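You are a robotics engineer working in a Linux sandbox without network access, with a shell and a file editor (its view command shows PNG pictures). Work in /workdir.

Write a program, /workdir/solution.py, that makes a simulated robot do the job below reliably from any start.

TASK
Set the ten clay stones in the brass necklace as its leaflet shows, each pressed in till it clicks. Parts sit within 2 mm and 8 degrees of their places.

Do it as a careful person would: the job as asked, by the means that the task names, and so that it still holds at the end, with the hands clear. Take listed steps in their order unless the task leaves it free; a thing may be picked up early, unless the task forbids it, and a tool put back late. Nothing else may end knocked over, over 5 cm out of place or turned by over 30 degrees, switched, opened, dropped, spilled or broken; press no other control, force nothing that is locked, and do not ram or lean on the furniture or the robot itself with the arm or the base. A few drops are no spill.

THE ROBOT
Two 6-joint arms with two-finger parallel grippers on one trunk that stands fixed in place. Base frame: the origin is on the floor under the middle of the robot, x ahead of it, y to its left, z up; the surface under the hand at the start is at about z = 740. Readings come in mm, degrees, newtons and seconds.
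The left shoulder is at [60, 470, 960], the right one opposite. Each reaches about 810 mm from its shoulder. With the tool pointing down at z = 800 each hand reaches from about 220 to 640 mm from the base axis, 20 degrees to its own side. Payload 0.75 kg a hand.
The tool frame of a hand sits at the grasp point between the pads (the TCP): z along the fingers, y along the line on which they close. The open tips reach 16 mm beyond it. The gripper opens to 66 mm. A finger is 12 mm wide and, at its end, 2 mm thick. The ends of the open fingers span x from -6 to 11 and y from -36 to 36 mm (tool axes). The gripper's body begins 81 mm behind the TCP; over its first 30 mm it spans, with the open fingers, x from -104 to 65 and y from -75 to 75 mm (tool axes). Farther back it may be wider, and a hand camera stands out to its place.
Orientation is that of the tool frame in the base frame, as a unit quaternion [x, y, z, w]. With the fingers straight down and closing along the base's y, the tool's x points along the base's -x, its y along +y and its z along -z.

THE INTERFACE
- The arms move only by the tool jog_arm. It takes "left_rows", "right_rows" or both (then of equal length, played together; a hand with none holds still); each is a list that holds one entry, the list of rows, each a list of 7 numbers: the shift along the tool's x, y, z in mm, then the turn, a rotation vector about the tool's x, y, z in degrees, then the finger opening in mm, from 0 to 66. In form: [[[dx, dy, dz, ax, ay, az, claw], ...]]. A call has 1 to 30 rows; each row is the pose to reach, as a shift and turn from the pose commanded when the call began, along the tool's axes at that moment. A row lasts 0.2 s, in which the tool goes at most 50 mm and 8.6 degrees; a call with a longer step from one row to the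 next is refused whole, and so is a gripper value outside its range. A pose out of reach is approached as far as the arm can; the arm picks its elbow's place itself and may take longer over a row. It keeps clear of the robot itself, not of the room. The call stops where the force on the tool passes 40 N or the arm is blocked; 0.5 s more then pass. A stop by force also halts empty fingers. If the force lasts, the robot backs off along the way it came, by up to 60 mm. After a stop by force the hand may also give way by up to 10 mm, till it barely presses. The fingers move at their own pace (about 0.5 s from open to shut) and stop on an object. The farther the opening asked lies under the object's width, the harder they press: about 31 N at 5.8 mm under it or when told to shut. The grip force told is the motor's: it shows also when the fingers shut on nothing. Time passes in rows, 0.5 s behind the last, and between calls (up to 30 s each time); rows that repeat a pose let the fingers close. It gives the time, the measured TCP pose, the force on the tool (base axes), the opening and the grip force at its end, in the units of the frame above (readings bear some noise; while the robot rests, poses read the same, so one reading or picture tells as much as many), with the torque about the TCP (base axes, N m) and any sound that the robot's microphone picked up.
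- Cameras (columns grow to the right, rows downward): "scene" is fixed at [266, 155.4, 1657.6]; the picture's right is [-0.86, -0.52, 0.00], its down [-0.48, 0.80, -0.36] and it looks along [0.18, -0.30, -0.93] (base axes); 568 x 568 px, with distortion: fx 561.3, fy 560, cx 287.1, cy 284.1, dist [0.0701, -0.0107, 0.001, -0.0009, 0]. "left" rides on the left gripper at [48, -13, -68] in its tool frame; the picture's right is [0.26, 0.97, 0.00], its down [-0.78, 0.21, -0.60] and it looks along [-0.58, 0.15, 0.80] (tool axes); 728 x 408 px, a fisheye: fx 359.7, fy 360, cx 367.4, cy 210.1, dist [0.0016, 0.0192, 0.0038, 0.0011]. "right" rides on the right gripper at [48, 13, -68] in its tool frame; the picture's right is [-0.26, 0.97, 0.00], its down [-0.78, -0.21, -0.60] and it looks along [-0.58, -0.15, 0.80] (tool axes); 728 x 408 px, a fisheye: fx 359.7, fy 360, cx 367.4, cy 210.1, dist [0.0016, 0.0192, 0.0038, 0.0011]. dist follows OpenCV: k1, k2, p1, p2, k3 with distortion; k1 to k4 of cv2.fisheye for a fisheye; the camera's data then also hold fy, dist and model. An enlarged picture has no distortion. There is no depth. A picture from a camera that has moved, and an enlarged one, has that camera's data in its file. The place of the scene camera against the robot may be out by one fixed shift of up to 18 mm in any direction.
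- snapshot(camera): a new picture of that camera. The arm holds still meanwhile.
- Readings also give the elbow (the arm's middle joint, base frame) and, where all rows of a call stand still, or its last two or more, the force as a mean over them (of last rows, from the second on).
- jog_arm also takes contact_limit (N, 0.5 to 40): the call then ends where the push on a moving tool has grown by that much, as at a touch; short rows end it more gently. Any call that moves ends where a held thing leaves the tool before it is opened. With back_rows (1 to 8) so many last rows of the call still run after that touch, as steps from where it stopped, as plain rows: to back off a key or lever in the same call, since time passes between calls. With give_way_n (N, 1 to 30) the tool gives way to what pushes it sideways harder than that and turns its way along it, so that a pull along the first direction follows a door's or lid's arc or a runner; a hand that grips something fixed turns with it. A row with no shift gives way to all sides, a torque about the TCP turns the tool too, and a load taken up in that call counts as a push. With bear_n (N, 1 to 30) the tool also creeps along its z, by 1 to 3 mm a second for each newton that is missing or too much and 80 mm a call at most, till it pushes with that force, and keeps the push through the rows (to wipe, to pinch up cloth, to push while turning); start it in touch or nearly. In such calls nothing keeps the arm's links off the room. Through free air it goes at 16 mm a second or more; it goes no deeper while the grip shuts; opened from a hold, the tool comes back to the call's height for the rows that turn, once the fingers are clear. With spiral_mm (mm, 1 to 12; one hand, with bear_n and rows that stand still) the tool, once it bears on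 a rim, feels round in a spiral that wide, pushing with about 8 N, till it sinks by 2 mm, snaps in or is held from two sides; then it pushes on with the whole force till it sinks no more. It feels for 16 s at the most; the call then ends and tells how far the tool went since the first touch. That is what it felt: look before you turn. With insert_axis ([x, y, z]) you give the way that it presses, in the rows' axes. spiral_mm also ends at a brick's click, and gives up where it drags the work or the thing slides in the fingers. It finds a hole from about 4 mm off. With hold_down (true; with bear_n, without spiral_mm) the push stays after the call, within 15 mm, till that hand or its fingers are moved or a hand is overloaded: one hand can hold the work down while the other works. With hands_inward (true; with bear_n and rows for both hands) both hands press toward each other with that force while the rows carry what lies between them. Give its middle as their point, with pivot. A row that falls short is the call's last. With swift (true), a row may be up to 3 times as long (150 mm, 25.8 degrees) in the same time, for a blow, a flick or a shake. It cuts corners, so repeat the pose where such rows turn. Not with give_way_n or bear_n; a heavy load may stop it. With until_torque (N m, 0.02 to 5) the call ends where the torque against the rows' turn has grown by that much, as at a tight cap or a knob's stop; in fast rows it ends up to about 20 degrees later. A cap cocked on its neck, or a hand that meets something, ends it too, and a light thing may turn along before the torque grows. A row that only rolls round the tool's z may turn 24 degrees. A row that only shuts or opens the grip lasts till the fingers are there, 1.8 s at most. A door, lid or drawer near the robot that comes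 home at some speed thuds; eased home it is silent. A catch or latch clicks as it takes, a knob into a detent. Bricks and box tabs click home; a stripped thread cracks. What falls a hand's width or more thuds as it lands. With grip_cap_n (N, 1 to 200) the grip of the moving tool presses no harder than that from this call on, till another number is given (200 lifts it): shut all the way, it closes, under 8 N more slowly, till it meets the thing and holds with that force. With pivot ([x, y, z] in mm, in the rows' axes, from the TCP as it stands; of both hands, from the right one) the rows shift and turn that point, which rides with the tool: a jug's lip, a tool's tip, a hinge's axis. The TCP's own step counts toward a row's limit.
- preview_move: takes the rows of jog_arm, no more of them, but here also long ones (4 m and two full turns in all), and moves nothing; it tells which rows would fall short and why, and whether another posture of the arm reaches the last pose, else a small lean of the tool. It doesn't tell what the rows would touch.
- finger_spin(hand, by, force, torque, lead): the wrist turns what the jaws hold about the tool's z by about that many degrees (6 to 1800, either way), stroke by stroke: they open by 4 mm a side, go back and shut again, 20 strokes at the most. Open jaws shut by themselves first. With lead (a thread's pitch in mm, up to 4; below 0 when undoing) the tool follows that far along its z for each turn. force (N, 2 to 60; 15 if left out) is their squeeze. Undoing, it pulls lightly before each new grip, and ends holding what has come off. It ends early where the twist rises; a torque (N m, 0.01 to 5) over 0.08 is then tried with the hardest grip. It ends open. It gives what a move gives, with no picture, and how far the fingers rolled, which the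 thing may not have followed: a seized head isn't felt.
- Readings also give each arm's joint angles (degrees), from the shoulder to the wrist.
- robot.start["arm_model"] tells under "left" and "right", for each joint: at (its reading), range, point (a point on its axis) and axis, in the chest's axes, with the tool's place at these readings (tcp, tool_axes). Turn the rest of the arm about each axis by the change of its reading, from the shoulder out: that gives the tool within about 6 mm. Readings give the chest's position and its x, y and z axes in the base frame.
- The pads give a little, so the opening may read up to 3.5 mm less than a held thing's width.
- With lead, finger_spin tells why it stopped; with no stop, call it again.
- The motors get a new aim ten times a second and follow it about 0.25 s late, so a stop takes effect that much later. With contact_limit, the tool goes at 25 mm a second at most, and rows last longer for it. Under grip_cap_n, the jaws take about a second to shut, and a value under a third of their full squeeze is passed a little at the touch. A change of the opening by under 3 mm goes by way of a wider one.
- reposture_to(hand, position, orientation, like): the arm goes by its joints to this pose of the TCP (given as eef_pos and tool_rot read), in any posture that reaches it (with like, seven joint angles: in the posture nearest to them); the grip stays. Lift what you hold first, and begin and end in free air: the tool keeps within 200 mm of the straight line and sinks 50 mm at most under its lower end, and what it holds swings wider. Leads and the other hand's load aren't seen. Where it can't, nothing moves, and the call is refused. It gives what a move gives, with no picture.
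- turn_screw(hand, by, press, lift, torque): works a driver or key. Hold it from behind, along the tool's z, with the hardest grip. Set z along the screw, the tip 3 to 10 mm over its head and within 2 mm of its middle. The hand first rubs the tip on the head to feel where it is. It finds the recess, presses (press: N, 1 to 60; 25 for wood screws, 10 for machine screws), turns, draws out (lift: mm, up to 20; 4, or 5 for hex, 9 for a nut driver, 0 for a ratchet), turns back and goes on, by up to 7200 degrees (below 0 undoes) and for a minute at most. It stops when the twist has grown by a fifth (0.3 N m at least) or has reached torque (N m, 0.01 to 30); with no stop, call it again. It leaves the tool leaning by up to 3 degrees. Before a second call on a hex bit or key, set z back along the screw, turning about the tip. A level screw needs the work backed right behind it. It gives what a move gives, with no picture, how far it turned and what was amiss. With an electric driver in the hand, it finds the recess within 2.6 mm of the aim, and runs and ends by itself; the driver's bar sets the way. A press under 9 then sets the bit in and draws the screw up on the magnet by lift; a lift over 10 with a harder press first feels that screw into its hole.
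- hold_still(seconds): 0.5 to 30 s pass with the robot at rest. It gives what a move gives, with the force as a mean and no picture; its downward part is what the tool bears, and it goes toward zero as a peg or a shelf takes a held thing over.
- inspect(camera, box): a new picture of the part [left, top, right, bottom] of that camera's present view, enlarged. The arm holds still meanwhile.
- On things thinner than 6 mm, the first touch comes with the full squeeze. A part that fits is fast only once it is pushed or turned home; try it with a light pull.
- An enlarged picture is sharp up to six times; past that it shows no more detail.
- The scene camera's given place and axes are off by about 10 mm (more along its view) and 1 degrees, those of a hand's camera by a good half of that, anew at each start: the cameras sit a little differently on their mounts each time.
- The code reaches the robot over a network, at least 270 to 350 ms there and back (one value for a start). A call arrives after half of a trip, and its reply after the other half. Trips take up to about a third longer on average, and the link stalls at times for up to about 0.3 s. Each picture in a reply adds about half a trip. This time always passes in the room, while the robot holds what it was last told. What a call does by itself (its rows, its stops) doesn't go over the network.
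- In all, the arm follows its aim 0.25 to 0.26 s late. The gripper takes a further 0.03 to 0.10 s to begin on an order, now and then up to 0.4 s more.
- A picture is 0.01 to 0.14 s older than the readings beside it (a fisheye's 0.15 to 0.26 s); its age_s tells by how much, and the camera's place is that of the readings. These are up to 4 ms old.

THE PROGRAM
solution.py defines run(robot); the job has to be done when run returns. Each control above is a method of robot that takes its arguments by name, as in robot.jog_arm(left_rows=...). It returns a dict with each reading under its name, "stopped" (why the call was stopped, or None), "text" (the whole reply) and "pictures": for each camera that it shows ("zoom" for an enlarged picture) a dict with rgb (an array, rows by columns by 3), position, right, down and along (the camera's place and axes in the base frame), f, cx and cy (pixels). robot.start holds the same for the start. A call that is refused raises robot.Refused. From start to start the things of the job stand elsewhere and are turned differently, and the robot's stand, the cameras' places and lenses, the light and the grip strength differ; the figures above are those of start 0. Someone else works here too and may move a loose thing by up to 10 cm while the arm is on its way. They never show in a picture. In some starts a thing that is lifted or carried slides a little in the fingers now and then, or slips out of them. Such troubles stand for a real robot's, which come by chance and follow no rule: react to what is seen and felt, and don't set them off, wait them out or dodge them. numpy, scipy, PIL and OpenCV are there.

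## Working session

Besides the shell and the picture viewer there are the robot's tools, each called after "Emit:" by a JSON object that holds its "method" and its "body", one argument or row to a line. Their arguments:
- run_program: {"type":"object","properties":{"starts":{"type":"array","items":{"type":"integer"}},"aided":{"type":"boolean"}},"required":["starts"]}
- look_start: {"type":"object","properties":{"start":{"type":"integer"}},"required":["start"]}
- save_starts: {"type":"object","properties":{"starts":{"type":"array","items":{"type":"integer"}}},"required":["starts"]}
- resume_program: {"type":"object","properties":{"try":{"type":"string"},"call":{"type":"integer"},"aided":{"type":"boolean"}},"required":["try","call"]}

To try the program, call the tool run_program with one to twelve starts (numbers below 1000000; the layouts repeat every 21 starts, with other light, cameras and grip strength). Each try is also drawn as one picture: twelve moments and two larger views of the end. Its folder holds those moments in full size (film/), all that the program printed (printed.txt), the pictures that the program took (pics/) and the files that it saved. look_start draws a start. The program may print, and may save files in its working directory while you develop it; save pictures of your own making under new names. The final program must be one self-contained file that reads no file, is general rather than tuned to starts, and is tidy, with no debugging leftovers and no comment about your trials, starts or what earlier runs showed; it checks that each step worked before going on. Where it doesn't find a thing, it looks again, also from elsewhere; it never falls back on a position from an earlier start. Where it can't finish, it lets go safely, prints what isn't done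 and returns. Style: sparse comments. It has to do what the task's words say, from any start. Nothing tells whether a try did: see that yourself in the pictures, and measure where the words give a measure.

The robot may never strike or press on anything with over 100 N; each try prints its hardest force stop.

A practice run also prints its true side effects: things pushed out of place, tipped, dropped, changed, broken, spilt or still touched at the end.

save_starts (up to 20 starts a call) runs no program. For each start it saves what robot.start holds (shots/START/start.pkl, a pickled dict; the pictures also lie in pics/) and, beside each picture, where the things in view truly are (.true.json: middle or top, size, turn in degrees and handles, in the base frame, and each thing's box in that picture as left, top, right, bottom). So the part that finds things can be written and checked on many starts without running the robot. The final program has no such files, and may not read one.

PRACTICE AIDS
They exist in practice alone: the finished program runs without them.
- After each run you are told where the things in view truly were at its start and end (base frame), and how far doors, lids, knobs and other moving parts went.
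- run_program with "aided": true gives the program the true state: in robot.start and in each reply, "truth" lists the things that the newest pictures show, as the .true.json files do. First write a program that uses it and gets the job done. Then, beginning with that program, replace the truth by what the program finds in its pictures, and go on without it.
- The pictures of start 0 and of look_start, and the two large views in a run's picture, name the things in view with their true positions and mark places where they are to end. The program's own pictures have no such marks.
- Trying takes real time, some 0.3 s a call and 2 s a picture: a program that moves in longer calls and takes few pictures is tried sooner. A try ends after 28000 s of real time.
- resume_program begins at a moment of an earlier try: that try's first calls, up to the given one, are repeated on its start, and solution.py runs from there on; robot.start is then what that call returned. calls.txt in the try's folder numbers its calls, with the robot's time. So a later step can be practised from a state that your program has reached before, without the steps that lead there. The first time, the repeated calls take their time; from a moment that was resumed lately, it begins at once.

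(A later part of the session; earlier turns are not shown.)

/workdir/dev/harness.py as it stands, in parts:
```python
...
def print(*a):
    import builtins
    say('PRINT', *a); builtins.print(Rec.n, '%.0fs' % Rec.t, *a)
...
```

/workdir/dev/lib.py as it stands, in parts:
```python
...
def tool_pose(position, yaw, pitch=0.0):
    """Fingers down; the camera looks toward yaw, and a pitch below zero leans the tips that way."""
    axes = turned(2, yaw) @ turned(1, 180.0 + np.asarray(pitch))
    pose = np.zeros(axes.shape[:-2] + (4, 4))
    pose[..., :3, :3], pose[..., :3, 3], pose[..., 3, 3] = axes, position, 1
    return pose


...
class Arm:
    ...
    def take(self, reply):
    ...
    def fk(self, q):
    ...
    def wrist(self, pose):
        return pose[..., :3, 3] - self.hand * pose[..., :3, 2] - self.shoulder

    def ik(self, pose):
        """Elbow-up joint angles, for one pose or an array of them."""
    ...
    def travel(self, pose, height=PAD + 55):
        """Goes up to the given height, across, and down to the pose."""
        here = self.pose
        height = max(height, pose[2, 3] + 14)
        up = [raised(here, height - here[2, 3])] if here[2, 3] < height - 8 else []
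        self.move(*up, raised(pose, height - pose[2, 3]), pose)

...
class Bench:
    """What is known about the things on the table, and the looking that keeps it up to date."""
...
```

View /workdir/runs/022_start141/film/02_7s.png

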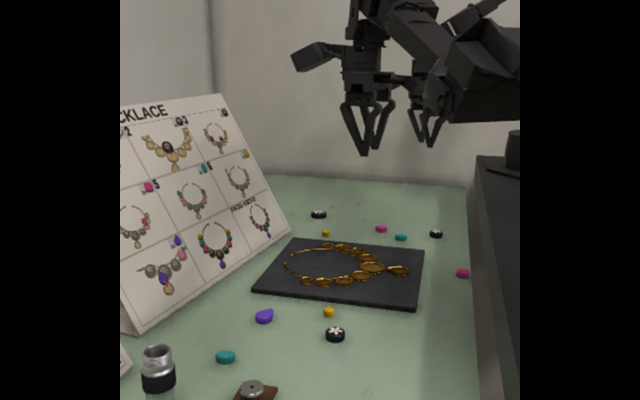

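View /workdir/runs/022_start141/film/00_0s.png

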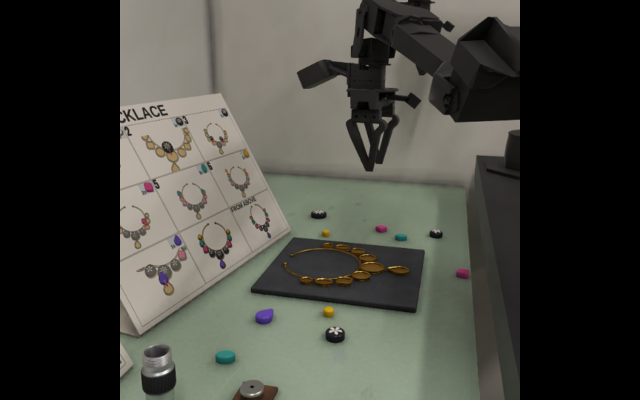

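```bash
cd /workdir; cat parts/60_plan.py; cat parts/80_job.py
```

```text
PITCHES = np.arange(-36, 37, 4)
YAWS = np.arange(0, 360, 9)
GRIP_HEIGHT = 4.0
BLOCKED, REGRASP = 100.0, 12.0


def grasp_pose(place, yaw, pitch):
    """Tool pose that holds a stone standing at the place, with the fingertips clear of a setting's rim."""
    pose = tool_pose((0, 0, 0), yaw, pitch)
    near, far = FINGER_TIP[1, 0], FINGER_TIP[0, 0]
    along = (near + far) / 2 - 4.3 * np.clip(np.asarray(pitch) / 15, -1, 1)
    slope = pose[..., 2, 0]
    pose[..., :3, 3] = place - pose[..., :3, 0] * along[..., None] - pose[..., :3, 2] * 16
    pose[..., 2, 3] += GRIP_HEIGHT - np.minimum((near - along) * slope, (far - along) * slope)
    return pose


def strain(arm, poses, fence):
    """How awkward tool poses are for an arm. Beside the work, where other things stand, the hand should keep high."""
    def over(value, limit, scale):
        return (np.maximum(value - limit, 0) / scale) ** 2
    reach, q = norm(arm.wrist(arm.nominal(poses)), axis=-1), arm.joints_for(poses)
    body = body_points(poses)
    aside = np.minimum(abs(body[..., 1] - arm.midline) - 335, TABLE + 92 - body[..., 2]).max(-1)
    beyond = (q < (-175, -100, 0, -100, 18, -162)) | (q > (175, 71, 175, 100, 120, 162))
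    return (BLOCKED * (beyond.any(-1) | (reach > 601)) + over(reach, 565, 14)
            + over(q[..., 1], 63, 2) + over(45, q[..., 4], 9) + (q[..., 5] / 150) ** 2
            + over(forward_reach(poses), fence, 4) + over(trunk_overlap(poses), 0, 3)
            + over(TABLE + 55, body[..., 2].min(-1), 10) + np.minimum(over(aside, 0, 4), 25))


def vantage(arms, point, distance, turn=0.0, favourite=None):
    """An arm and a tool pose that see the point from the distance, turned against the line from the shoulder."""
    yaws, pitches = np.meshgrid(YAWS, PITCHES)
    options = []
    for arm in arms:
        sight = arm.given_mount[:3, 3] + distance * np.array([-0.4, 0.11 * arm.sign, 0.91])
        poses = tool_pose((0, 0, 0), yaws, pitches)
        poses[..., :3, 3] = point - poses[..., :3, :3] @ sight
        bearing = np.degrees(np.arctan2(*(point - arm.shoulder)[1::-1]))
        costs = strain(arm, poses, arm.fence) + (pitches / 12) ** 2 + (wrap(yaws - bearing - turn) / 20) ** 2
        best = np.unravel_index(np.argmin(costs), costs.shape)
        options.append((costs[best] - 3 * (arm is favourite), arm, poses[best]))
    return min(options, key=lambda option: option[0])[1:]


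def finger_room(kind, pose, obstacles):
    """Free width beside the stone for the fingers, at each yaw of the hand against it."""
    offsets = np.vstack([obstacles, [(1e3, 1e3)]]) - pose[:2, 3]
    along, across = np.einsum('nij,ki->jkn', turned(2, yaw_of(pose) + YAWS)[:, :2, :2], offsets)
    low, high = kind.span(YAWS)
    gaps = np.maximum(across - high, low - across)
    return (np.maximum(gaps, -4 * gaps) + 4 * np.maximum(abs(along) - 9, 0)).min(0)


class Stop:
    """A place where a stone is picked up or put down, with the cost of each arm, yaw and pitch there."""

    def __init__(self, arms, kind, pose, obstacles, setting=None):
        self.kind, self.pose, self.setting = kind, pose, setting
        yaws = yaw_of(pose) + YAWS
        poses = grasp_pose(pose[:3, 3], yaws[:, None] + 0 * PITCHES, 0 * yaws[:, None] + PITCHES)
        self.room = finger_room(kind, pose, obstacles)
        cramped = (np.maximum(15 - self.room, 0) / 3.5) ** 2 + 8 * np.maximum(7 - self.room, 0)
        self.costs = np.array([strain(arm, poses, max(arm.fence, pose[0, 3] + 20)) for arm in arms]) + cramped[:, None]


class Hop:
    """One carry: an arm grips a stone at an angle and pitch, and puts it down at a stop with a given turn."""

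    def __init__(self, cost, arm, start, grip, pitch, stop, turn):
        self.cost, self.arm, self.start, self.grip, self.pitch = cost, arm, start, grip, pitch
        self.stop, self.turn = stop, turn

    def redirected(self, arms, stops):
        """The hop that takes the stone, as it is held, to the handiest of other stops."""
        costs = np.array([stop.costs[arms.index(self.arm), :, list(PITCHES).index(self.pitch)] for stop in stops])
        stop, yaw = np.unravel_index(np.argmin(costs), costs.shape)
        return Hop(costs.min(), self.arm, self.start, self.grip, self.pitch, stops[stop], (YAWS[yaw] - self.grip) % 360)

    def grasp(self, stone_pose):
        middle = apply(stone_pose @ level(0, 0, 0, self.grip), (0, sum(self.start.kind.span(self.grip)) / 2, 0))
        return grasp_pose(middle, yaw_of(stone_pose) + self.grip, self.pitch)


def plan(arms, kind, start, goal, rests):
    """The first hop of the cheapest way from the start to the goal, by way of two rests at most."""
    count = len(YAWS)
    grips, widths = kind.grips // 9, kind.width(kind.grips)
    unhandy = (PITCHES / 16) ** 2 + 0.8 * (widths - widths.min())[:, None]

    def hops(source, source_turns, target, remaining):
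        turns = np.flatnonzero(np.isfinite(remaining))
        pick = source.costs[:, (np.array(source_turns)[:, None] + grips) % count] + unhandy
        put = target.costs[:, (turns[:, None] + grips) % count] + remaining[turns, None, None]
        return pick[:, :, None] + put[:, None], turns

    def onward(rest, ends):
        return REGRASP + np.min([hops(rest, range(count), *end)[0].min((0, 2, 3, 4)) for end in ends], 0)

    ends = [(goal, np.where(YAWS % kind.period == 0, 0, np.inf))]
    for _ in range(3):
        options = []
        for stop, remaining in ends:
            costs, turns = hops(start, [0], stop, remaining)
            arm, _, turn, grip, pitch = np.unravel_index(np.argmin(costs), costs.shape)
            options.append(Hop(costs.min(), arms[arm], start, kind.grips[grip], PITCHES[pitch],
                               stop, YAWS[turns[turn]]))
        best = min(options, key=lambda hop: hop.cost)
        if best.cost < REGRASP * (1.5 if len(ends) == 1 else 3):
            break
        ends = ends[:1] + [(rest, onward(rest, ends)) for rest in rests]
    return best


RESTS = ((-88, 66), (-88, -66), (30, 0))
ATTEMPTS = 8
FIRM_PUSH = 21.0


def clearance(room, most):
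    """How far each finger stands off a stone that has so much room beside it."""
    return float(np.clip((room - 4) / 1.6, 2.5, most))


class Setter:
    """Carries one stone after the other to its setting and presses it in."""

    def __init__(self, bench):
        self.bench, self.necklace = bench, bench.necklace
        self.stone, self.hop, self.held, self.grip_width, self.clarity = None, None, None, 0.0, 0.0
        self.heard = 0

    @property
    def arm(self):
        return self.bench.busy

    def stop(self, stone, pose, setting=None):
        return Stop(self.bench.arms, stone.kind, pose, self.bench.obstacles(stone, pose[2, 3]), setting)

    def rests(self, stone):
        """Free places on the pad, where the stone can be put down and gripped anew."""
        taken = self.bench.obstacles(stone, PAD)
        poses = [self.bench.pad @ level(x, y, 0) for x, y in RESTS]
        free = [pose for pose in poses if norm(taken - pose[:2, 3], axis=1).min() > stone.kind.radius + 2]
        return [self.stop(stone, pose) for pose in free]

    def route(self, stone, index):
        """The stone's first hop toward the setting."""
        start, goal = self.stop(stone, stone.pose), self.stop(stone, self.necklace.pose @ seat(index), index)
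        for yaw in stone.bad_yaws:
            start.costs += 8 * (abs(wrap(yaw_of(stone.pose) + YAWS - yaw)) < 40)[:, None]
        return plan(self.bench.arms, stone.kind, start, goal, self.rests(stone))

    def against_seat(self, stone, index):
        return inv(self.necklace.pose @ seat(index)) @ stone.pose

    def in_cup(self, stone, index):
        offset = self.against_seat(stone, index)
        return (norm(offset[:2, 3]) < 2 and offset[2, 3] < 3.8 and tilt_of(offset) < 12
                and abs(wrap(yaw_of(offset), stone.kind.period)) < (5 if stone.kind.petal_length else 9))

    def choose(self, indices):
        """The stone and the setting to do next, among the settings of one step."""
        kind = SETTINGS[indices[0]][0]
        stones = self.bench.stones(kind, len(indices))
        if not stones:
            raise Lost(f'no {kind.name} stone was found')
        for stone in stones:
            for index in indices:
                if norm(self.against_seat(stone, index)[:2, 3]) < 2 * kind.radius:
                    return stone, index
        hops = [[self.route(stone, index) for index in indices] for stone in stones]
        costs = np.array([[hop.cost for hop in row] for row in hops])
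        row, column = min(zip(*linear_sum_assignment(costs)),
                          key=lambda pair: (hops[pair[0]][pair[1]].arm is not self.arm, costs[pair]))
        return stones[row], indices[column]

    def lose(self, stone, reason):
        self.bench.forget(stone)
        raise Trouble(f'the {stone.kind.name} stone {reason}')

    def hover(self, stone, index, height):
        """Brings the hand that suits the stone's way above it."""
        hop = self.hop = self.route(stone, index)
        say('hop', stone.kind.name, index, hop.arm.side, 'cost %.1f' % hop.cost, hop.grip, hop.pitch, hop.turn, hop.stop.setting)  #dev
        if hop.cost >= BLOCKED:
            self.lose(stone, 'is out of reach')
        self.bench.use(hop.arm).opening = 50.0
        self.arm.travel(raised(hop.grasp(stone.pose), height))

    def approach(self, stone, index):
        """Looks at the stone from close above, until the plan for it stands."""
        for _ in range(4):
            before = stone.pose
            self.hover(stone, index, 38)
            if stone not in self.bench.note_stones(self.arm.look(), stone.place, 110):
                self.lose(stone, 'is not where it was')
            room = self.stop(stone, stone.pose).room[self.hop.grip // 9]
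            if (norm((stone.pose - before)[:2, 3]) < 8 and abs(wrap(yaw_of(stone.pose) - yaw_of(before))) < 12
                    and room > min(self.hop.start.room[self.hop.grip // 9] - 3, 14)):
                break
        return room

    def pick(self, stone, room):
        arm, kind, hop = self.arm, stone.kind, self.hop
        width = kind.width(hop.grip)
        arm.opening = width + 2 * clearance(room, 9)
        arm.move(raised(hop.grasp(stone.pose), 1.5))
        covariance = spread(3, 3, 1, 0.3, 0.3, 4) if tilt_of(stone.pose) < 4 else spread(3, 3, 2, 5, 5, 5)
        height = 0.0
        for tries in range(6):
            view, was_high = arm.look(NARROW), height > 6
            behind = inv(view.camera) @ self.necklace.pose if off_pad(self.bench.pad, stone.place) < 0 else None
            fit = fit_stone(view, kind, [inv(view.camera) @ stone.pose], covariance, 3, behind, colour=0.1)
            if not fit:
                guesses = [inv(view.camera) @ frame(shift) @ stone.pose for shift in lift(4 * compass(6), 0)]
                fit = fit_stone(view, kind, guesses, covariance, 3, behind, share=0.7)
            if not fit:
                self.lose(stone, 'is not between the fingers')
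            seen = on_floor(view.camera, fit.pose, self.bench.pad, self.necklace.pose)
            goal = raised(hop.grasp(view.camera @ seen), stone.grip_lift)
            miss = unscrew(inv(goal) @ arm.pose)
            height = arm.pose[2, 3] - goal[2, 3]
            say('pick', fit.matched, round(fit.share, 2), fit.change, 'miss', miss, 'h %.1f' % height)  #dev
            there = (-1.7 - 0.2 * tries < height < 1.0 + 0.2 * tries and abs(miss[0]) < 1.7 + 0.25 * tries
                     and abs(miss[1]) < 2.5 and abs(miss[5]) < 4.6)
            if there or was_high and height > 6:
                break
            arm.nudge(goal, (4, 0, 16), free=height < 6)
        stone.bad_yaws.append(yaw_of(stone.pose) + hop.grip)
        if not there:
            raise Trouble(f'the fingers did not get round the {kind.name} stone')
        arm.grip(0)
        say('width', arm.width, width)  #dev
        if not width - 4.5 < arm.width < width + 2:
            raise Trouble(f'the grip on the {kind.name} stone failed')
        in_hand = arm.mount @ seen
        across = apply(in_hand, lift(kind.outline, 5))[:, 1]
        self.held = inv(arm.mount) @ frame((0, -(across.min() + across.max()) / 2, 0)) @ in_hand
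        self.stone, self.grip_width = stone, arm.width
        stone.bad_yaws.pop()

    def holding(self):
        return self.held is not None and self.arm.width > self.grip_width - 4

    def carry(self, spot):
        """Holds the stone above a spot, given against the necklace."""
        goal = self.necklace.pose @ raised(spot, 24) @ inv(self.arm.mount @ self.held)
        self.arm.travel(goal, goal[2, 3])

    def see_held(self, view, afresh):
        """Measures the stone in the fingers afresh, or follows it only where it has slid."""
        kind, behind = self.stone.kind, inv(view.camera) @ self.necklace.pose
        if not self.holding():
            raise Trouble(f'the {kind.name} stone has left the fingers')
        place = (inv(behind) @ self.held)[:3, 3]
        at_rim = over_cup(place[:2]) and place[2] < RIM + 4 and not kind.petal_length
        fit = fit_stone(view, kind, [self.held], spread(0.8, 0.8, 0.6, 1, 1, 2), 1.5, behind, colour=0, least=15)
        if not at_rim and (not fit or fit.share < (0.85 if afresh else self.clarity - 0.1)):
            shifts = 2.5 * np.vstack([np.eye(3), -np.eye(3)])
            guesses = tipped([self.held], 12) + [self.held @ frame(shift) for shift in shifts]
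            fit = better(fit, fit_stone(view, kind, guesses, spread(2, 2, 2, 5, 5, 5), 3, behind, colour=0))
        say('held', fit and (fit.matched, round(fit.share, 2), unscrew(inv(self.held) @ fit.pose)))  #dev
        if afresh:
            self.held, self.clarity = (fit.pose, fit.share) if fit else (self.held, 0.8)
        elif (fit and fit.share > self.clarity - (0.04 if at_rim else 0.1)
              and norm(apply(fit.pose, kind.body) - apply(self.held, kind.body), axis=1).max() > 1):
            say('SLID')  #dev
            self.held = fit.pose

    def sight(self, spot, afresh=False, free=True):
        """The held stone's pose against a spot of the necklace. None where the necklace is not seen."""
        view = self.arm.look(MIDDLE)
        self.see_held(view, afresh)
        fit = self.necklace.measure(view, apply(self.held, self.stone.kind.body))
        if not fit:
            return None
        if free:
            self.necklace.learn(view, fit)
        say('rel', unscrew(inv(fit.pose @ spot) @ self.held), 'neck', fit.matched, round(fit.share, 2), fit.change)  #dev
        return inv(fit.pose @ spot) @ self.held

    def steer(self, offset, height, free=True):
        arm = self.arm
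        in_hand = arm.mount @ self.held
        arm.nudge(arm.pose @ in_hand @ inv(offset) @ frame((0, 0, height)) @ inv(in_hand), in_hand[:3, 3], free)

    def enter(self, spot):
        """Lines the held stone up over the cup and lowers it. True once it is inside the rim."""
        heard, offset = len(self.bench.clicks), self.sight(spot, afresh=True)
        for tries in range(8):
            if offset is None or offset[2, 3] < 4.2 or len(self.bench.clicks) > heard:
                break
            aligned = norm(offset[:2, 3]) < 0.65 + 0.13 * tries and norm(unscrew(offset)[3:]) < 2 + 0.3 * tries
            if aligned and offset[2, 3] < 10.5:
                break
            self.steer(offset, np.clip(offset[2, 3], 7, 8.5), free=offset[2, 3] > 5.5)
            offset = self.sight(spot, free=offset[2, 3] > 5.5)
        for _ in range(4):
            if self.bench.clicked(heard):
                return True
            if offset is None or norm(offset[:2, 3]) > 4:
                return False
            if offset[2, 3] < (4.2 if norm(offset[:2, 3]) < 1.1 else 3.6):
                return True
            self.steer(offset, 2.3, free=False)
            offset = self.sight(spot, free=False)
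        return offset is not None and offset[2, 3] < 5.5 and norm(offset[:2, 3]) < (1.5 if offset[2, 3] < 4.6 else 1.1)

    def insert(self, spot):
        self.carry(spot)
        for _ in range(2):
            if self.enter(spot):
                return
            self.arm.move(raised(self.arm.pose, 12))
            self.necklace.loosen(1, 0.7)
            if not self.necklace.found:
                self.necklace.loosen(60, 15)
                self.bench.find_necklace(((280, 0),), apply(self.held, self.stone.kind.body))
                self.carry(spot)
        self.stone.grip_lift = 1.2 - self.stone.grip_lift
        raise Trouble(f'the {self.stone.kind.name} stone did not enter its setting')

    def release(self):
        arm, stone, hop = self.arm, self.stone, self.hop
        stone.pose, stone.jammed = arm.pose @ arm.mount @ self.held, False
        self.held = None
        arm.grip(stone.kind.width(hop.grip) + 2 * clearance(hop.stop.room[(hop.turn + hop.grip) // 9 % len(YAWS)], 7))
        arm.move(raised(arm.pose, 16))

    def set_down(self):
        """Puts the held stone on the table or the pad, where its hop ends."""
        target = self.hop.stop.pose @ level(0, 0, 0, self.hop.turn)
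        self.carry(inv(self.necklace.pose) @ target)
        for tries in range(5):
            view = self.arm.look(NARROW)
            self.see_held(view, not tries and self.clarity == 0)
            offset = inv(target) @ view.camera @ self.held
            say('down', unscrew(offset))  #dev
            if offset[2, 3] < 1.5:
                break
            self.steer(offset, 0, free=False)
        self.release()
        self.stone.pose = target

    def examine(self, stone, index):
        """Looks at a stone that lies at its setting. Gives the seat's pose as this arm sees it."""
        kind = stone.kind
        self.necklace.loosen(1, 0.7)
        view = self.arm.look(MIDDLE)
        guess = inv(view.camera) @ stone.pose
        necklace = self.necklace.measure(view, apply(guess, kind.body))
        if not necklace:
            raise Trouble('the setting was not seen')
        self.necklace.learn(view, necklace)
        turn = yaw_of(self.against_seat(stone, index))
        spot = necklace.pose @ seat(index, turn - wrap(turn, kind.period))
        mask = self.necklace.mask(view, necklace.pose, index)
        seated = [spot @ frame((0, 0, z)) for z in (0.5, 2)]
        fit = fit_stone(view, kind, seated, spread(0.5, 0.5, 1.2, 2, 2, 2), 1.5, necklace.pose, mask)
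        if not fit or fit.share < 0.85:
            askew = fit_stone(view, kind, tipped([guess], 12), spread(2, 2, 2, 5, 5, 5), 3, necklace.pose, mask)
            fit = better(fit, askew)
        say('seated', fit and (fit.matched, round(fit.share, 2), unscrew(inv(spot) @ fit.pose)), 'neck', necklace.matched, round(necklace.share, 2), necklace.change)  #dev
        if not fit:
            self.lose(stone, 'is not at its setting')
        stone.pose = self.necklace.pose @ inv(necklace.pose) @ fit.pose
        if not self.in_cup(stone, index):
            raise Trouble(f'the {kind.name} stone lies askew on its setting')
        return view.camera @ spot

    def press(self, stone, index):
        """Presses on the stone with the closed fingertips until it clicks."""
        arm, bench = self.arm, self.bench
        top = apply(self.examine(stone, index), stone.kind.middle + (0, 0, STONE_HEIGHT))
        tip = np.array([3.65 - 4.9 * np.clip(arm.pose[2, 0] / 0.05, -1, 1), 0, 16])
        heard = len(bench.clicks)
        arm.grip(0)
        arm.nudge(frame(top - apply(arm.pose, tip)) @ arm.pose, tip, free=False)
        for force in (8, 5, 5, 5, 5, 5, 5, 5):
            arm.lean(force, tip)
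            say('press', force, arm.reply[arm.side + '_wrist_force'], apply(arm.pose, tip) - top)  #dev
            firm = arm.push > FIRM_PUSH
            if firm or bench.clicked(self.heard):
                break
        arm.move(raised(arm.pose, 20))
        self.necklace.loosen(1, 0.7)
        if not bench.clicked(heard):
            arm.grip(44)
            self.examine(stone, index)
            stone.jammed = firm and self.against_seat(stone, index)[2, 3] > (0.35 if stone.kind.petal_length else 1.4)
            if not bench.clicked(self.heard) and (stone.jammed or not firm):
                raise Trouble(f'the {stone.kind.name} stone did not click')
        turn = yaw_of(self.against_seat(stone, index))
        self.necklace.filled[index] = seat(index, turn if stone.kind.petal_length else 0)
        bench.loose.remove(stone)
        say('SET', index, bench.clicks[self.heard:])  #dev
        self.heard = len(bench.clicks)

    def set_stone(self, stone, index):
        if self.in_cup(stone, index) and not stone.jammed:
            self.hover(stone, index, 18)
            return self.press(stone, index)
        for _ in range(4):
            self.clarity = 0.0
            self.pick(stone, self.approach(stone, index))
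            if self.hop.stop.setting is not None:
                self.insert(level(*SETTINGS[index][1:], 0, self.hop.turn))
                self.release()
                return self.press(stone, index)
            self.set_down()
        raise Trouble(f'the {stone.kind.name} stone could not be turned for its setting')

    def clear_hand(self):
        """Puts down a stone that is still held, notes where a lost one fell, and lifts the open hand."""
        arm, stone, hop = self.arm, self.stone, self.hop
        if self.holding():
            arm.move(raised(arm.pose, 15))
            stops = [hop.start] if hop.start.pose[2, 3] < PAD - 6 else self.rests(stone) or [hop.start]
            self.hop = hop.redirected(self.bench.arms, stops)
            return self.set_down()
        if self.held is not None:
            stone.pose, self.held = arm.pose @ arm.mount @ self.held, None
            self.bench.forget(stone)
        elif arm.opening == 0 and arm.width > 3:
            arm.grip(min(arm.width + 8, 66))
        arm.move(raised(arm.pose, 30))

    def do_step(self, kind):
        failures, troubled = 0, False
        while indices := [index for index in settings_for(kind) if index not in self.necklace.filled]:
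            try:
                if troubled:
                    self.clear_hand()
                if not self.necklace.found:
                    self.arm.opening = 62.0
                    self.necklace.loosen(60, 15)
                    self.bench.find_necklace(((300, 0), (210, 40)))
                troubled = False
                self.set_stone(*self.choose(indices))
            except Trouble as trouble:
                failures, troubled = failures + 1, True
                if failures == ATTEMPTS or isinstance(trouble, Lost):
                    raise
                print(f'Trying again: {trouble}.')

    def review(self):
        """Looks the necklace over. Stones not seen in their places count as loose again. True if there are none."""
        filled = self.necklace.filled
        doubtful = set(filled)
        self.arm.opening = 62.0
        for stand in ((270, 0), (230, 45), (230, -45)) + SPARE_STANDS:
            view, necklace = self.bench.view_necklace(*stand)
            for index in list(doubtful) if necklace else []:
                mask = self.necklace.mask(view, necklace.pose, index)
                fit = fit_stone(view, SETTINGS[index][0], [necklace.pose @ filled[index]],
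                                spread(0.5, 0.5, 0.7, 1, 1, 2), 1.5, necklace.pose, mask)
                say('review', index, fit and (fit.matched, round(fit.share, 2), fit.change))  #dev
                if fit and norm(fit.change[:3]) < 2:
                    doubtful.remove(index)
            if not doubtful:
                break
        for index in doubtful:
            self.bench.loose.append(Stone(SETTINGS[index][0], self.necklace.pose @ filled.pop(index)))
        return not doubtful

    def do_job(self):
        self.bench.prepare()
        for _ in range(3):
            for kind in KINDS:
                self.do_step(kind)
            if self.review():
                return


def run(robot):
    bench = Bench(robot)
    setter = Setter(bench)
    try:
        setter.do_job()
    except (Trouble, robot.Refused) as trouble:
        print(f'Stopped: {trouble}.')
    for _ in range(3):
        try:
            setter.clear_hand()
            bench.park()
            break
        except (Trouble, robot.Refused) as trouble:
            print(f'While leaving: {trouble}.')
    missing = [kind.name for index, (kind, _, _) in enumerate(SETTINGS) if index not in bench.necklace.filled]
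    print('Not set: ' + ', '.join(missing) + '.' if missing else 'All ten stones are set.')
```

```bash
cd /workdir; cat build.sh; cat dev/harness.py; cat /tmp/p1.py; cat dev/said.sh; cat runs/022_start140/printed.txt
```

```text
#!/bin/bash
# build.sh [extra files...]; with no extra files the dev lines are stripped
cd /workdir
if [ $# -eq 0 ]; then cat parts/*.py | grep -v '#dev$' > solution.py; else cat parts/*.py "$@" > solution.py; fi
(cat parts/*.py; echo 'def note(*a): pass'; echo 'def say(*a): pass') > dev/lib.py; python3 -m py_compile solution.py


# ---- development harness
import pickle, time, traceback
np.set_printoptions(suppress=True, linewidth=250, precision=2)
LOG = []
class Rec:
    n = 0; t = 0.
    def __init__(s, robot):
        s.r = robot; s.start = robot.start; s.Refused = robot.Refused; LOG.append(('start', {}, robot.start))
    def __getattr__(s, n):
        def f(**k):
            Rec.n += 1
            r = getattr(s.r, n)(**k); Rec.t = r.get('time_s', Rec.t); q = r
            if n == 'inspect':
                p = dict(r['pictures']['zoom']); p['rgb'] = cv2.imencode('.jpg', p['rgb'], [cv2.IMWRITE_JPEG_QUALITY, 97])[1]; q = dict(r, pictures={'zoom': p})
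            LOG.append((n, k, q)); return r
        return f
def note(*a): LOG.append(('note', a[0], pickle.loads(pickle.dumps(a[1:]))))
SAID = []
def say(*a):
    SAID.append(' '.join(str(x) for x in (Rec.n, '%.0fs' % Rec.t) + a))
def print(*a):
    import builtins
    say('PRINT', *a); builtins.print(Rec.n, '%.0fs' % Rec.t, *a)
job = run
def run(robot):
    try: job(Rec(robot))
    finally:
        pickle.dump(LOG, open('log.pkl', 'wb')); open('said.txt', 'w').write('\n'.join(SAID) + '\n')
import re
def sub(f, a, b, n=1):
    p='/workdir/parts/'+f+'.py'; s=open(p).read()
    assert s.count(a)>=1, (f,a)
    assert n==0 or s.count(a)==n, (f,a,s.count(a))
    open(p,'w').write(s.replace(a,b))
#!/bin/bash
# said.sh RUN from to
sed 's/np.float64(\([^)]*\))/\1/g; s/array(//g' /workdir/runs/$1/said.txt | awk -v a=$2 -v b=$3 '$1+0>=a && $1+0<=b && $2 ~ /s$/' | cut -c1-${4:-175}
Trying again: the large daisy stone is not at its setting.
Trying again: the right arm was stopped (stopped in row 5 (right hand): the held thing left the tool; the commanded pose is now the measured one).
Trying again: the purple teardrop stone did not click.
All ten stones are set.
```

```bash
cd /workdir; cat > dev/probe_flip.py <<'E'

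def job(robot):
    bench = Bench(robot)
    arm = bench.arms[0]
    def show(r): print(r['left_eef_pos'], r['left_joint angles'], r['stopped'], '|', r['text'][:260].replace('\n', ' / '))
    show(robot.start)
    goal = tool_pose((370, 225, 880), -10)
    try:
        arm.travel(goal)
    except Trouble as t:
        print(t)
    show(arm.reply)
    q = arm.ik(goal)
    print('ik', q)
    r = robot.reposture_to(hand='left', position=goal[:3, 3].tolist(), orientation=Rotation.from_matrix(goal[:3, :3]).as_quat().tolist(),
                           like=[-q[0], q[1], 0, q[2], 0, q[4], 0])
    show(r); print(r['text'])
    arm.take(r); print('model', arm.joints); arm.aim = q
    for side, a in zip(('left', 'right'), bench.arms):
        for yaw, pitch in ((20, -15), (-30, 15)):
            a.travel(tool_pose((370, 300 * a.sign, 900), yaw, pitch))
            print(side, a.joints, a.reply[side + '_joint angles'])
E
./build.sh dev/harness.py dev/probe_flip.py
```

```text
(no output)
```

Emit:
{"method": "run_program", "body": {
  "starts": [141]
}}

```text
start 141: the program crashed; ended at 9 s after 3 calls; force stops 0; side effects: none; picture: runs/024_start141/film.png
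truly, at the start (base frame, mm): large daisy stone middle [507.0, -306.0, 745.0], turned -62.0 degrees; small daisy stone middle [368.0, 159.0, 745.0], turned 93.0 degrees; small daisy stone middle [256.0, -250.0, 745.0], turned -8.0 degrees; square pink stone middle [208.0, -75.0, 745.0], turned 170.0 degrees; square pink stone middle [364.0, -252.0, 745.0], turned -44.0 degrees; oval teal stone middle [482.0, 238.0, 745.0], turned 103.0 degrees; oval teal stone middle [321.0, -213.0, 745.0], turned -79.0 degrees; round yellow stone middle [389.0, 104.0, 745.0], turned -7.0 degrees; round yellow stone middle [465.0, -196.0, 745.0], turned 19.0 degrees; purple teardrop stone middle [470.0, 136.0, 745.0], turned 161.0 degrees; brass necklace middle [394.0, -40.0, 753.0], turned -90.0 degrees; setting pad middle [395.0, -40.0, 745.0], turned -90.0 degrees; necklace leaflet middle [664.0, -4.0, 873.0], turned -100.0 degrees; die disc middle [425.0, 300.0, 757.0], turned -90.0 degrees; brass piston middle [335.0, 305.0, 748.0], turned -90.0 degrees; die rest middle [425.0, 300.0, 747.0], turned -90.0 degrees
truly, at the end (base frame, mm): large daisy stone middle [507.0, -306.0, 745.0], turned -62.0 degrees; small daisy stone middle [368.0, 159.0, 745.0], turned 93.0 degrees; small daisy stone middle [256.0, -250.0, 745.0], turned -8.0 degrees; square pink stone middle [208.0, -75.0, 745.0], turned 170.0 degrees; square pink stone middle [364.0, -252.0, 745.0], turned -44.0 degrees; oval teal stone middle [482.0, 238.0, 745.0], turned 103.0 degrees; oval teal stone middle [321.0, -213.0, 745.0], turned -79.0 degrees; round yellow stone middle [389.0, 104.0, 745.0], turned -7.0 degrees; round yellow stone middle [465.0, -196.0, 745.0], turned 19.0 degrees; purple teardrop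 stone middle [470.0, 136.0, 745.0], turned 161.0 degrees; brass necklace middle [394.0, -40.0, 753.0], turned -90.0 degrees; setting pad middle [395.0, -40.0, 745.0], turned -90.0 degrees; necklace leaflet middle [664.0, -4.0, 873.0], turned -100.0 degrees; die disc middle [425.0, 300.0, 757.0], turned -90.0 degrees; die rest middle [425.0, 300.0, 747.0], turned -90.0 degrees; brass piston middle [335.0, 305.0, 748.0], turned -90.0 degrees
28.35]
2 8s [413.0, 36.8, 952.7] [50.9, 64.9, 0.0, 1.8, -0.1, 117.2, 46.6] None | time_s: 8.1 / left_eef_pos: [413.0, 36.8, 952.7] / left_tool_rot: [0.036, 0.999, 0.026, -0.022] / left_wrist_force: [7.0, -9.9, 6.1] / left_wrist_torque: [-0.22, -0.14, -0.02] / left_gripper_width: 65.9 / left_grip_force: 0.1 / left_joint angles: [50.9, 64.9, 0.0, 1.8, -0.1
2 8s time_s: 8.1
left_eef_pos: [413.0, 36.8, 952.7]
left_tool_rot: [0.036, 0.999, 0.026, -0.022]
left_wrist_force: [7.0, -9.9, 6.1]
left_wrist_torque: [-0.22, -0.14, -0.02]
left_gripper_width: 65.9
left_grip_force: 0.1
left_joint angles: [50.9, 64.9, 0.0, 1.8, -0.1, 117.2, 46.6]
left_elbow: [249.0, 235.5, 1035.1]
right_eef_pos: [316.7, -469.7, 1051.2]
right_tool_rot: [-0.001, 1.0, 0.0, -0.004]
right_wrist_force: [-1.9, 0.3, -0.4]
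right_wrist_torque: [-0.05, -0.03, 0.03]
right_gripper_width: 66.0
right_grip_force: 0.0
right_joint angles: [0.0, -19.0, 0.0, 111.3, 0.0, 88.2, -0.1]
right_elbow: [19.7, -470.9, 1264.4]
chest position: [0.3, -0.0, 959.9]
chest axes: [[1.0, 0.0, 0.0], [0.0, 1.0, 0.0], [0.0, 0.0, 1.0]]
stops so far: 1
2 8s model [-50.87  55.36  21.04   0.07 107.51 -46.73]
Traceback (most recent call last):
  File "solution.py", line 1583, in run
    try: job(Rec(robot))
         ~~~^^^^^^^^^^^^
  File "solution.py", line 1606, in job
    a.travel(tool_pose((370, 300 * a.sign, 900), yaw, pitch))
    ~~~~~~~~^^^^^^^^^^^^^^^^^^^^^^^^^^^^^^^^^^^^^^^^^^^^^^^^^
  File "solution.py", line 788, in travel
    self.move(*up, raised(pose, height - pose[2, 3]), pose)
    ~~~~~~~~~^^^^^^^^^^^^^^^^^^^^^^^^^^^^^^^^^^^^^^^^^^^^^^
  File "solution.py", line 781, in move
    self.follow(path[1:])
    ~~~~~~~~~~~^^^^^^^^^^
  File "solution.py", line 730, in follow
    self.play(aims, holds=1 if free else 4)
    ~~~~~~~~~^^^^^^^^^^^^^^^^^^^^^^^^^^^^^^
  File "solution.py", line 702, in play
    reply = self.robot.jog_arm(**{self.side + '_rows': [rows]})
  File "solution.py", line 1569, in f
    r = getattr(s.r, n)(**k); Rec.t = r.get('time_s', Rec.t); q = r
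Refused: row 1 steps farther than a row can; nothing moved
```

```bash
cd /workdir; cat runs/024_start141/printed.txt | cut -c1-330 | head -12; cat runs/024_start141/calls.txt; ls runs | tail -4
```

```text
0 0s [352.6, -19.7, 942.2] [59.1, 61.4, 0.0, 11.1, 0.0, 109.6, 59.0] None | time_s: 0.0 / left_eef_pos: [352.6, -19.7, 942.2] / left_tool_rot: [0.0, 1.0, 0.016, -0.009] / left_wrist_force: [0.0, 0.0, -0.5] / left_wrist_torque: [0.23, 0.18, 0.0] / left_gripper_width: 65.9 / left_grip_force: 0.0 / left_joint angles: [59.1, 61.4, 0
1 5s the left arm was stopped (stopped in row 19 (left hand): the arm was blocked; the commanded pose is now the measured one)
1 5s [358.0, -5.3, 966.6] [57.9, 63.8, 0.0, 1.2, 0.0, 116.9, 57.1] stopped in row 19 (left hand): the arm was blocked; the commanded pose is now the measured one | time_s: 5.0 / left_eef_pos: [358.0, -5.3, 966.6] / left_tool_rot: [0.007, 1.0, 0.013, -0.009] / left_wrist_force: [-3.5, 3.8, -1.6] / left_wrist_torque: [0.0, 0.02, -
1 5s ik [-38.35  15.42 105.36   0.    59.21 -28.35]
2 8s [413.0, 36.8, 952.7] [50.9, 64.9, 0.0, 1.8, -0.1, 117.2, 46.6] None | time_s: 8.1 / left_eef_pos: [413.0, 36.8, 952.7] / left_tool_rot: [0.036, 0.999, 0.026, -0.022] / left_wrist_force: [7.0, -9.9, 6.1] / left_wrist_torque: [-0.22, -0.14, -0.02] / left_gripper_width: 65.9 / left_grip_force: 0.1 / left_joint angles: [50.9, 6
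2 8s time_s: 8.1
left_eef_pos: [413.0, 36.8, 952.7]
left_tool_rot: [0.036, 0.999, 0.026, -0.022]
left_wrist_force: [7.0, -9.9, 6.1]
left_wrist_torque: [-0.22, -0.14, -0.02]
left_gripper_width: 65.9
left_grip_force: 0.1
1 5.0 s jog_arm
2 8.1 s reposture_to
022_start143
022_start20
022_start41
024_start141
```

```bash
cd /workdir; cat > dev/probe_flip.py <<'E'

def job(robot):
    bench = Bench(robot)
    arm = bench.arms[0]
    def show(r):
        t = [l for l in r['text'].split('\n') if not re.match(r'(left_|right_|chest|time_s)', l)]
        print(r['left_eef_pos'], r['left_joint angles'], r['left_wrist_force'], r['stopped'], '|', t)
    show(robot.start)
    goal = tool_pose((370, 225, 880), -10)
    q = arm.ik(goal)
    for k in range(3):
        try:
            r = robot.reposture_to(hand='left', position=goal[:3, 3].tolist(), orientation=Rotation.from_matrix(goal[:3, :3]).as_quat().tolist(),
                           like=[-q[0], q[1], 0, q[2], 0, q[4], -q[5]])
            show(r)
        except robot.Refused as e:
            print('refused', e)
    show(robot.hold_still(seconds=1))
E
./build.sh dev/harness.py dev/probe_flip.py
```

```text
(no output)
```

Emit:
{"method": "run_program", "body": {
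  "starts": [141,78]
}}

```text
start 141: the program ran to its end; ended at 7 s after 4 calls; force stops 0; side effects: none; picture: runs/025_start141/film.png
truly, at the start (base frame, mm): large daisy stone middle [507.0, -306.0, 745.0], turned -62.0 degrees; small daisy stone middle [368.0, 159.0, 745.0], turned 93.0 degrees; small daisy stone middle [256.0, -250.0, 745.0], turned -8.0 degrees; square pink stone middle [208.0, -75.0, 745.0], turned 170.0 degrees; square pink stone middle [364.0, -252.0, 745.0], turned -44.0 degrees; oval teal stone middle [482.0, 238.0, 745.0], turned 103.0 degrees; oval teal stone middle [321.0, -213.0, 745.0], turned -79.0 degrees; round yellow stone middle [389.0, 104.0, 745.0], turned -7.0 degrees; round yellow stone middle [465.0, -196.0, 745.0], turned 19.0 degrees; purple teardrop stone middle [470.0, 136.0, 745.0], turned 161.0 degrees; brass necklace middle [394.0, -40.0, 753.0], turned -90.0 degrees; setting pad middle [395.0, -40.0, 745.0], turned -90.0 degrees; necklace leaflet middle [664.0, -4.0, 873.0], turned -100.0 degrees; die disc middle [425.0, 300.0, 757.0], turned -90.0 degrees; brass piston middle [335.0, 305.0, 748.0], turned -90.0 degrees; die rest middle [425.0, 300.0, 747.0], turned -90.0 degrees
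truly, at the end (base frame, mm): small daisy stone middle [368.0, 159.0, 745.0], turned 93.0 degrees; small daisy stone middle [256.0, -250.0, 745.0], turned -8.0 degrees; square pink stone middle [208.0, -75.0, 745.0], turned 170.0 degrees; square pink stone middle [364.0, -252.0, 745.0], turned -44.0 degrees; oval teal stone middle [482.0, 238.0, 745.0], turned 103.0 degrees; oval teal stone middle [321.0, -213.0, 745.0], turned -79.0 degrees; round yellow stone middle [389.0, 104.0, 745.0], turned -7.0 degrees; round yellow stone middle [465.0, -196.0, 745.0], turned 19.0 degrees; purple teardrop stone middle [470.0, 136.0, 745.0], turned 161.0 degrees; die disc middle [425.0, 300.0, 757.0], turned -90.0 degrees; brass piston middle [335.0, 305.0, 748.0], turned -90.0 degrees; die rest middle [425.0, 300.0, 747.0], turned -90.0 degrees; extruder nozzle middle [365.0, 360.0, 749.0], turned -90.0 degrees; extruder barrel middle [495.0, 355.0, 783.0], turned -90.0 degrees; extruder stand middle [425.0, 485.0, 765.0], turned -90.0 degrees; brass necklace middle [394.0, -40.0, 753.0], turned -90.0 degrees
0 0s [352.6, -19.7, 942.2] [59.1, 61.4, 0.0, 11.1, 0.0, 109.6, 59.0] [0.0, 0.0, -0.5] None | []
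1 3s [366.8, 225.5, 866.1] [38.6, 17.7, 0.0, 104.9, -0.1, 59.8, 28.7] [6.2, -6.7, -1.6] None | []
2 4s [366.7, 226.3, 865.7] [38.5, 17.7, 0.0, 105.1, -0.1, 59.7, 28.6] [7.8, -6.5, -1.1] None | []
3 5s [366.6, 226.5, 865.7] [38.5, 17.7, 0.0, 105.1, -0.1, 59.6, 28.6] [6.8, -5.9, -2.1] None | []
4 7s [366.6, 226.7, 865.8] [38.5, 17.6, 0.0, 105.2, -0.1, 59.6, 28.6] [5.8, -5.8, -1.6] None | []

start 78: the program ran to its end; ended at 7 s after 4 calls; force stops 0; side effects: none; picture: runs/025_start78/film.png
truly, at the start (base frame, mm): large daisy stone middle [507.0, -306.0, 745.0], turned -62.0 degrees; small daisy stone middle [368.0, 159.0, 745.0], turned 93.0 degrees; small daisy stone middle [256.0, -250.0, 745.0], turned -8.0 degrees; square pink stone middle [208.0, -75.0, 745.0], turned 170.0 degrees; square pink stone middle [364.0, -252.0, 745.0], turned -44.0 degrees; oval teal stone middle [482.0, 238.0, 745.0], turned 103.0 degrees; oval teal stone middle [321.0, -213.0, 745.0], turned -79.0 degrees; round yellow stone middle [389.0, 104.0, 745.0], turned -7.0 degrees; round yellow stone middle [465.0, -196.0, 745.0], turned 19.0 degrees; purple teardrop stone middle [470.0, 136.0, 745.0], turned 161.0 degrees; brass necklace middle [394.0, -40.0, 753.0], turned -90.0 degrees; setting pad middle [395.0, -40.0, 745.0], turned -90.0 degrees; necklace leaflet middle [664.0, -4.0, 873.0], turned -100.0 degrees; brass piston middle [335.0, 305.0, 748.0], turned -90.0 degrees; die disc middle [425.0, 300.0, 757.0], turned -90.0 degrees; die rest middle [425.0, 300.0, 747.0], turned -90.0 degrees
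truly, at the end (base frame, mm): large daisy stone middle [507.0, -306.0, 745.0], turned -62.0 degrees; small daisy stone middle [368.0, 159.0, 745.0], turned 93.0 degrees; small daisy stone middle [256.0, -250.0, 745.0], turned -8.0 degrees; square pink stone middle [208.0, -75.0, 745.0], turned 170.0 degrees; square pink stone middle [364.0, -252.0, 745.0], turned -44.0 degrees; oval teal stone middle [321.0, -213.0, 745.0], turned -79.0 degrees; round yellow stone middle [389.0, 104.0, 745.0], turned -7.0 degrees; round yellow stone middle [465.0, -196.0, 745.0], turned 19.0 degrees; purple teardrop stone middle [470.0, 136.0, 745.0], turned 161.0 degrees; die disc middle [425.0, 300.0, 757.0], turned -90.0 degrees; brass piston middle [335.0, 305.0, 748.0], turned -90.0 degrees; die rest middle [425.0, 300.0, 747.0], turned -90.0 degrees; extruder nozzle middle [365.0, 360.0, 749.0], turned -90.0 degrees; extruder barrel middle [495.0, 355.0, 783.0], turned -90.0 degrees; extruder stand middle [425.0, 485.0, 765.0], turned -90.0 degrees; brass necklace middle [394.0, -40.0, 753.0], turned -90.0 degrees
0 0s [284.0, -54.9, 953.1] [66.9, 58.3, 0.0, 15.1, 0.0, 107.6, 66.8] [0.2, 2.3, 0.0] None | []
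1 3s [366.7, 226.2, 865.9] [38.5, 17.6, 0.0, 105.2, -0.1, 59.5, 28.5] [6.8, -5.8, -1.9] None | []
2 4s [366.7, 226.9, 865.8] [38.4, 17.5, 0.0, 105.3, -0.1, 59.4, 28.4] [6.8, -6.0, -2.3] None | []
3 5s [366.6, 227.0, 865.9] [38.4, 17.5, 0.0, 105.3, 0.0, 59.4, 28.4] [5.1, -4.7, -1.5] None | []
4 7s [366.6, 227.1, 866.1] [38.4, 17.5, 0.0, 105.4, 0.0, 59.4, 28.4] [5.5, -4.1, -2.6] None | []
```

```bash
cd /workdir; cat > dev/probe_flip.py <<'E'

def job(robot):
    bench = Bench(robot)
    arm = bench.arms[0]
    def show(r):
        t = [l for l in r['text'].split('\n') if not re.match(r'(left_|right_|chest|time_s)', l)]
        print(r['left_eef_pos'], r['left_joint angles'], r['left_wrist_force'], r['stopped'], '|', t)
    show(robot.start)
    goal = tool_pose((370, 225, 880), -10)
    try:
        arm.travel(goal)
    except Trouble as t:
        print(t)
    show(arm.reply)
    q = arm.ik(goal)
    for k in range(4):
        try:
            r = robot.reposture_to(hand='left', position=goal[:3, 3].tolist(), orientation=Rotation.from_matrix(goal[:3, :3]).as_quat().tolist(),
                           like=[-q[0], q[1], 0, q[2], 0, q[4], -q[5]])
            show(r)
        except robot.Refused as e:
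            print('refused', e)
    show(robot.hold_still(seconds=1))
E
./build.sh dev/harness.py dev/probe_flip.py
```

```text
(no output)
```

Emit:
{"method": "run_program", "body": {
  "starts": [141]
}}

```text
start 141: the program ran to its end; ended at 13 s after 6 calls; force stops 0; side effects: none; picture: runs/026_start141/film.png
truly, at the start (base frame, mm): large daisy stone middle [507.0, -306.0, 745.0], turned -62.0 degrees; small daisy stone middle [368.0, 159.0, 745.0], turned 93.0 degrees; small daisy stone middle [256.0, -250.0, 745.0], turned -8.0 degrees; square pink stone middle [208.0, -75.0, 745.0], turned 170.0 degrees; square pink stone middle [364.0, -252.0, 745.0], turned -44.0 degrees; oval teal stone middle [482.0, 238.0, 745.0], turned 103.0 degrees; oval teal stone middle [321.0, -213.0, 745.0], turned -79.0 degrees; round yellow stone middle [389.0, 104.0, 745.0], turned -7.0 degrees; round yellow stone middle [465.0, -196.0, 745.0], turned 19.0 degrees; purple teardrop stone middle [470.0, 136.0, 745.0], turned 161.0 degrees; brass necklace middle [394.0, -40.0, 753.0], turned -90.0 degrees; setting pad middle [395.0, -40.0, 745.0], turned -90.0 degrees; necklace leaflet middle [664.0, -4.0, 873.0], turned -100.0 degrees; die disc middle [425.0, 300.0, 757.0], turned -90.0 degrees; brass piston middle [335.0, 305.0, 748.0], turned -90.0 degrees; die rest middle [425.0, 300.0, 747.0], turned -90.0 degrees
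truly, at the end (base frame, mm): large daisy stone middle [507.0, -306.0, 745.0], turned -62.0 degrees; small daisy stone middle [368.0, 159.0, 745.0], turned 93.0 degrees; small daisy stone middle [256.0, -250.0, 745.0], turned -8.0 degrees; square pink stone middle [208.0, -75.0, 745.0], turned 170.0 degrees; square pink stone middle [364.0, -252.0, 745.0], turned -44.0 degrees; oval teal stone middle [482.0, 238.0, 745.0], turned 103.0 degrees; oval teal stone middle [321.0, -213.0, 745.0], turned -79.0 degrees; round yellow stone middle [389.0, 104.0, 745.0], turned -7.0 degrees; round yellow stone middle [465.0, -196.0, 745.0], turned 19.0 degrees; purple teardrop stone middle [470.0, 136.0, 745.0], turned 161.0 degrees; brass necklace middle [394.0, -40.0, 753.0], turned -90.0 degrees; setting pad middle [395.0, -40.0, 745.0], turned -90.0 degrees; necklace leaflet middle [664.0, -4.0, 873.0], turned -100.0 degrees; die disc middle [425.0, 300.0, 757.0], turned -90.0 degrees; die rest middle [425.0, 300.0, 747.0], turned -90.0 degrees; brass piston middle [335.0, 305.0, 748.0], turned -90.0 degrees
0 0s [352.6, -19.7, 942.2] [59.1, 61.4, 0.0, 11.1, 0.0, 109.6, 59.0] [0.0, 0.0, -0.5] None | []
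1 5s the left arm was stopped (stopped in row 19 (left hand): the arm was blocked; the commanded pose is now the measured one)
1 5s [358.0, -5.3, 966.6] [57.9, 63.8, 0.0, 1.2, 0.0, 116.9, 57.1] [-3.5, 3.8, -1.6] stopped in row 19 (left hand): the arm was blocked; the commanded pose is now the measured one | ["left joints allow a turn about the tool's z of: [230.0, -110.0]", 'stops so far: 1', 'stopped in row 19 (left hand): the arm was blocked; the commanded pose is now the measured one']
2 8s [413.0, 36.8, 952.7] [50.9, 64.9, 0.0, 1.8, -0.1, 117.2, 46.6] [7.0, -9.9, 6.1] None | ['stops so far: 1']
3 9s [413.0, 36.9, 952.7] [50.9, 64.9, 0.0, 1.8, -0.1, 117.2, 46.6] [7.3, -9.3, 5.6] None | ['stops so far: 1']
4 10s [413.1, 36.9, 952.7] [50.8, 64.9, 0.0, 1.7, -0.1, 117.2, 46.6] [6.3, -7.9, 5.2] None | ['stops so far: 1']
5 11s [413.2, 36.9, 952.7] [50.8, 64.9, 0.0, 1.7, -0.1, 117.2, 46.6] [5.7, -6.8, 5.8] None | ['stops so far: 1']
6 13s [413.2, 37.0, 952.6] [50.8, 65.0, 0.0, 1.7, -0.1, 117.3, 46.6] [4.8, -7.1, 5.0] None | ['stops so far: 1']
```

```bash
cd /workdir; cat > dev/probe_flip.py <<'E'

def job(robot):
    bench = Bench(robot)
    arm = bench.arms[0]
    def show(r):
        t = [l for l in r['text'].split('\n') if not re.match(r'(left_|right_|chest|time_s)', l)]
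        print(r['left_eef_pos'], r['left_joint angles'], r['left_wrist_force'], r['stopped'], '|', t)
        return r
    show(robot.start)
    goal = tool_pose((370, 225, 880), -10)
    try:
        arm.travel(goal)
    except Trouble as t:
        print(t)
    show(arm.reply)
    q = arm.ik(goal)
    for k in range(3):
        pose = arm.fk(arm.joints)
        out = pose[:3, :3].T @ arm.wrist(pose) / 50
        r = show(robot.jog_arm(left_rows=[[[*out, 0, 0, 0, 66]] * 4]))
        try:
            r = robot.reposture_to(hand='left', position=goal[:3, 3].tolist(), orientation=Rotation.from_matrix(goal[:3, :3]).as_quat().tolist(),
                           like=[-q[0], q[1], 0, q[2], 0, q[4], -q[5]])
            show(r)
        except robot.Refused as e:
            print('refused', e)
        arm.take(r)
        if r['left_joint angles'][3] > 30: break
    show(robot.hold_still(seconds=1))
E
./build.sh dev/harness.py dev/probe_flip.py
```

```text
(no output)
```

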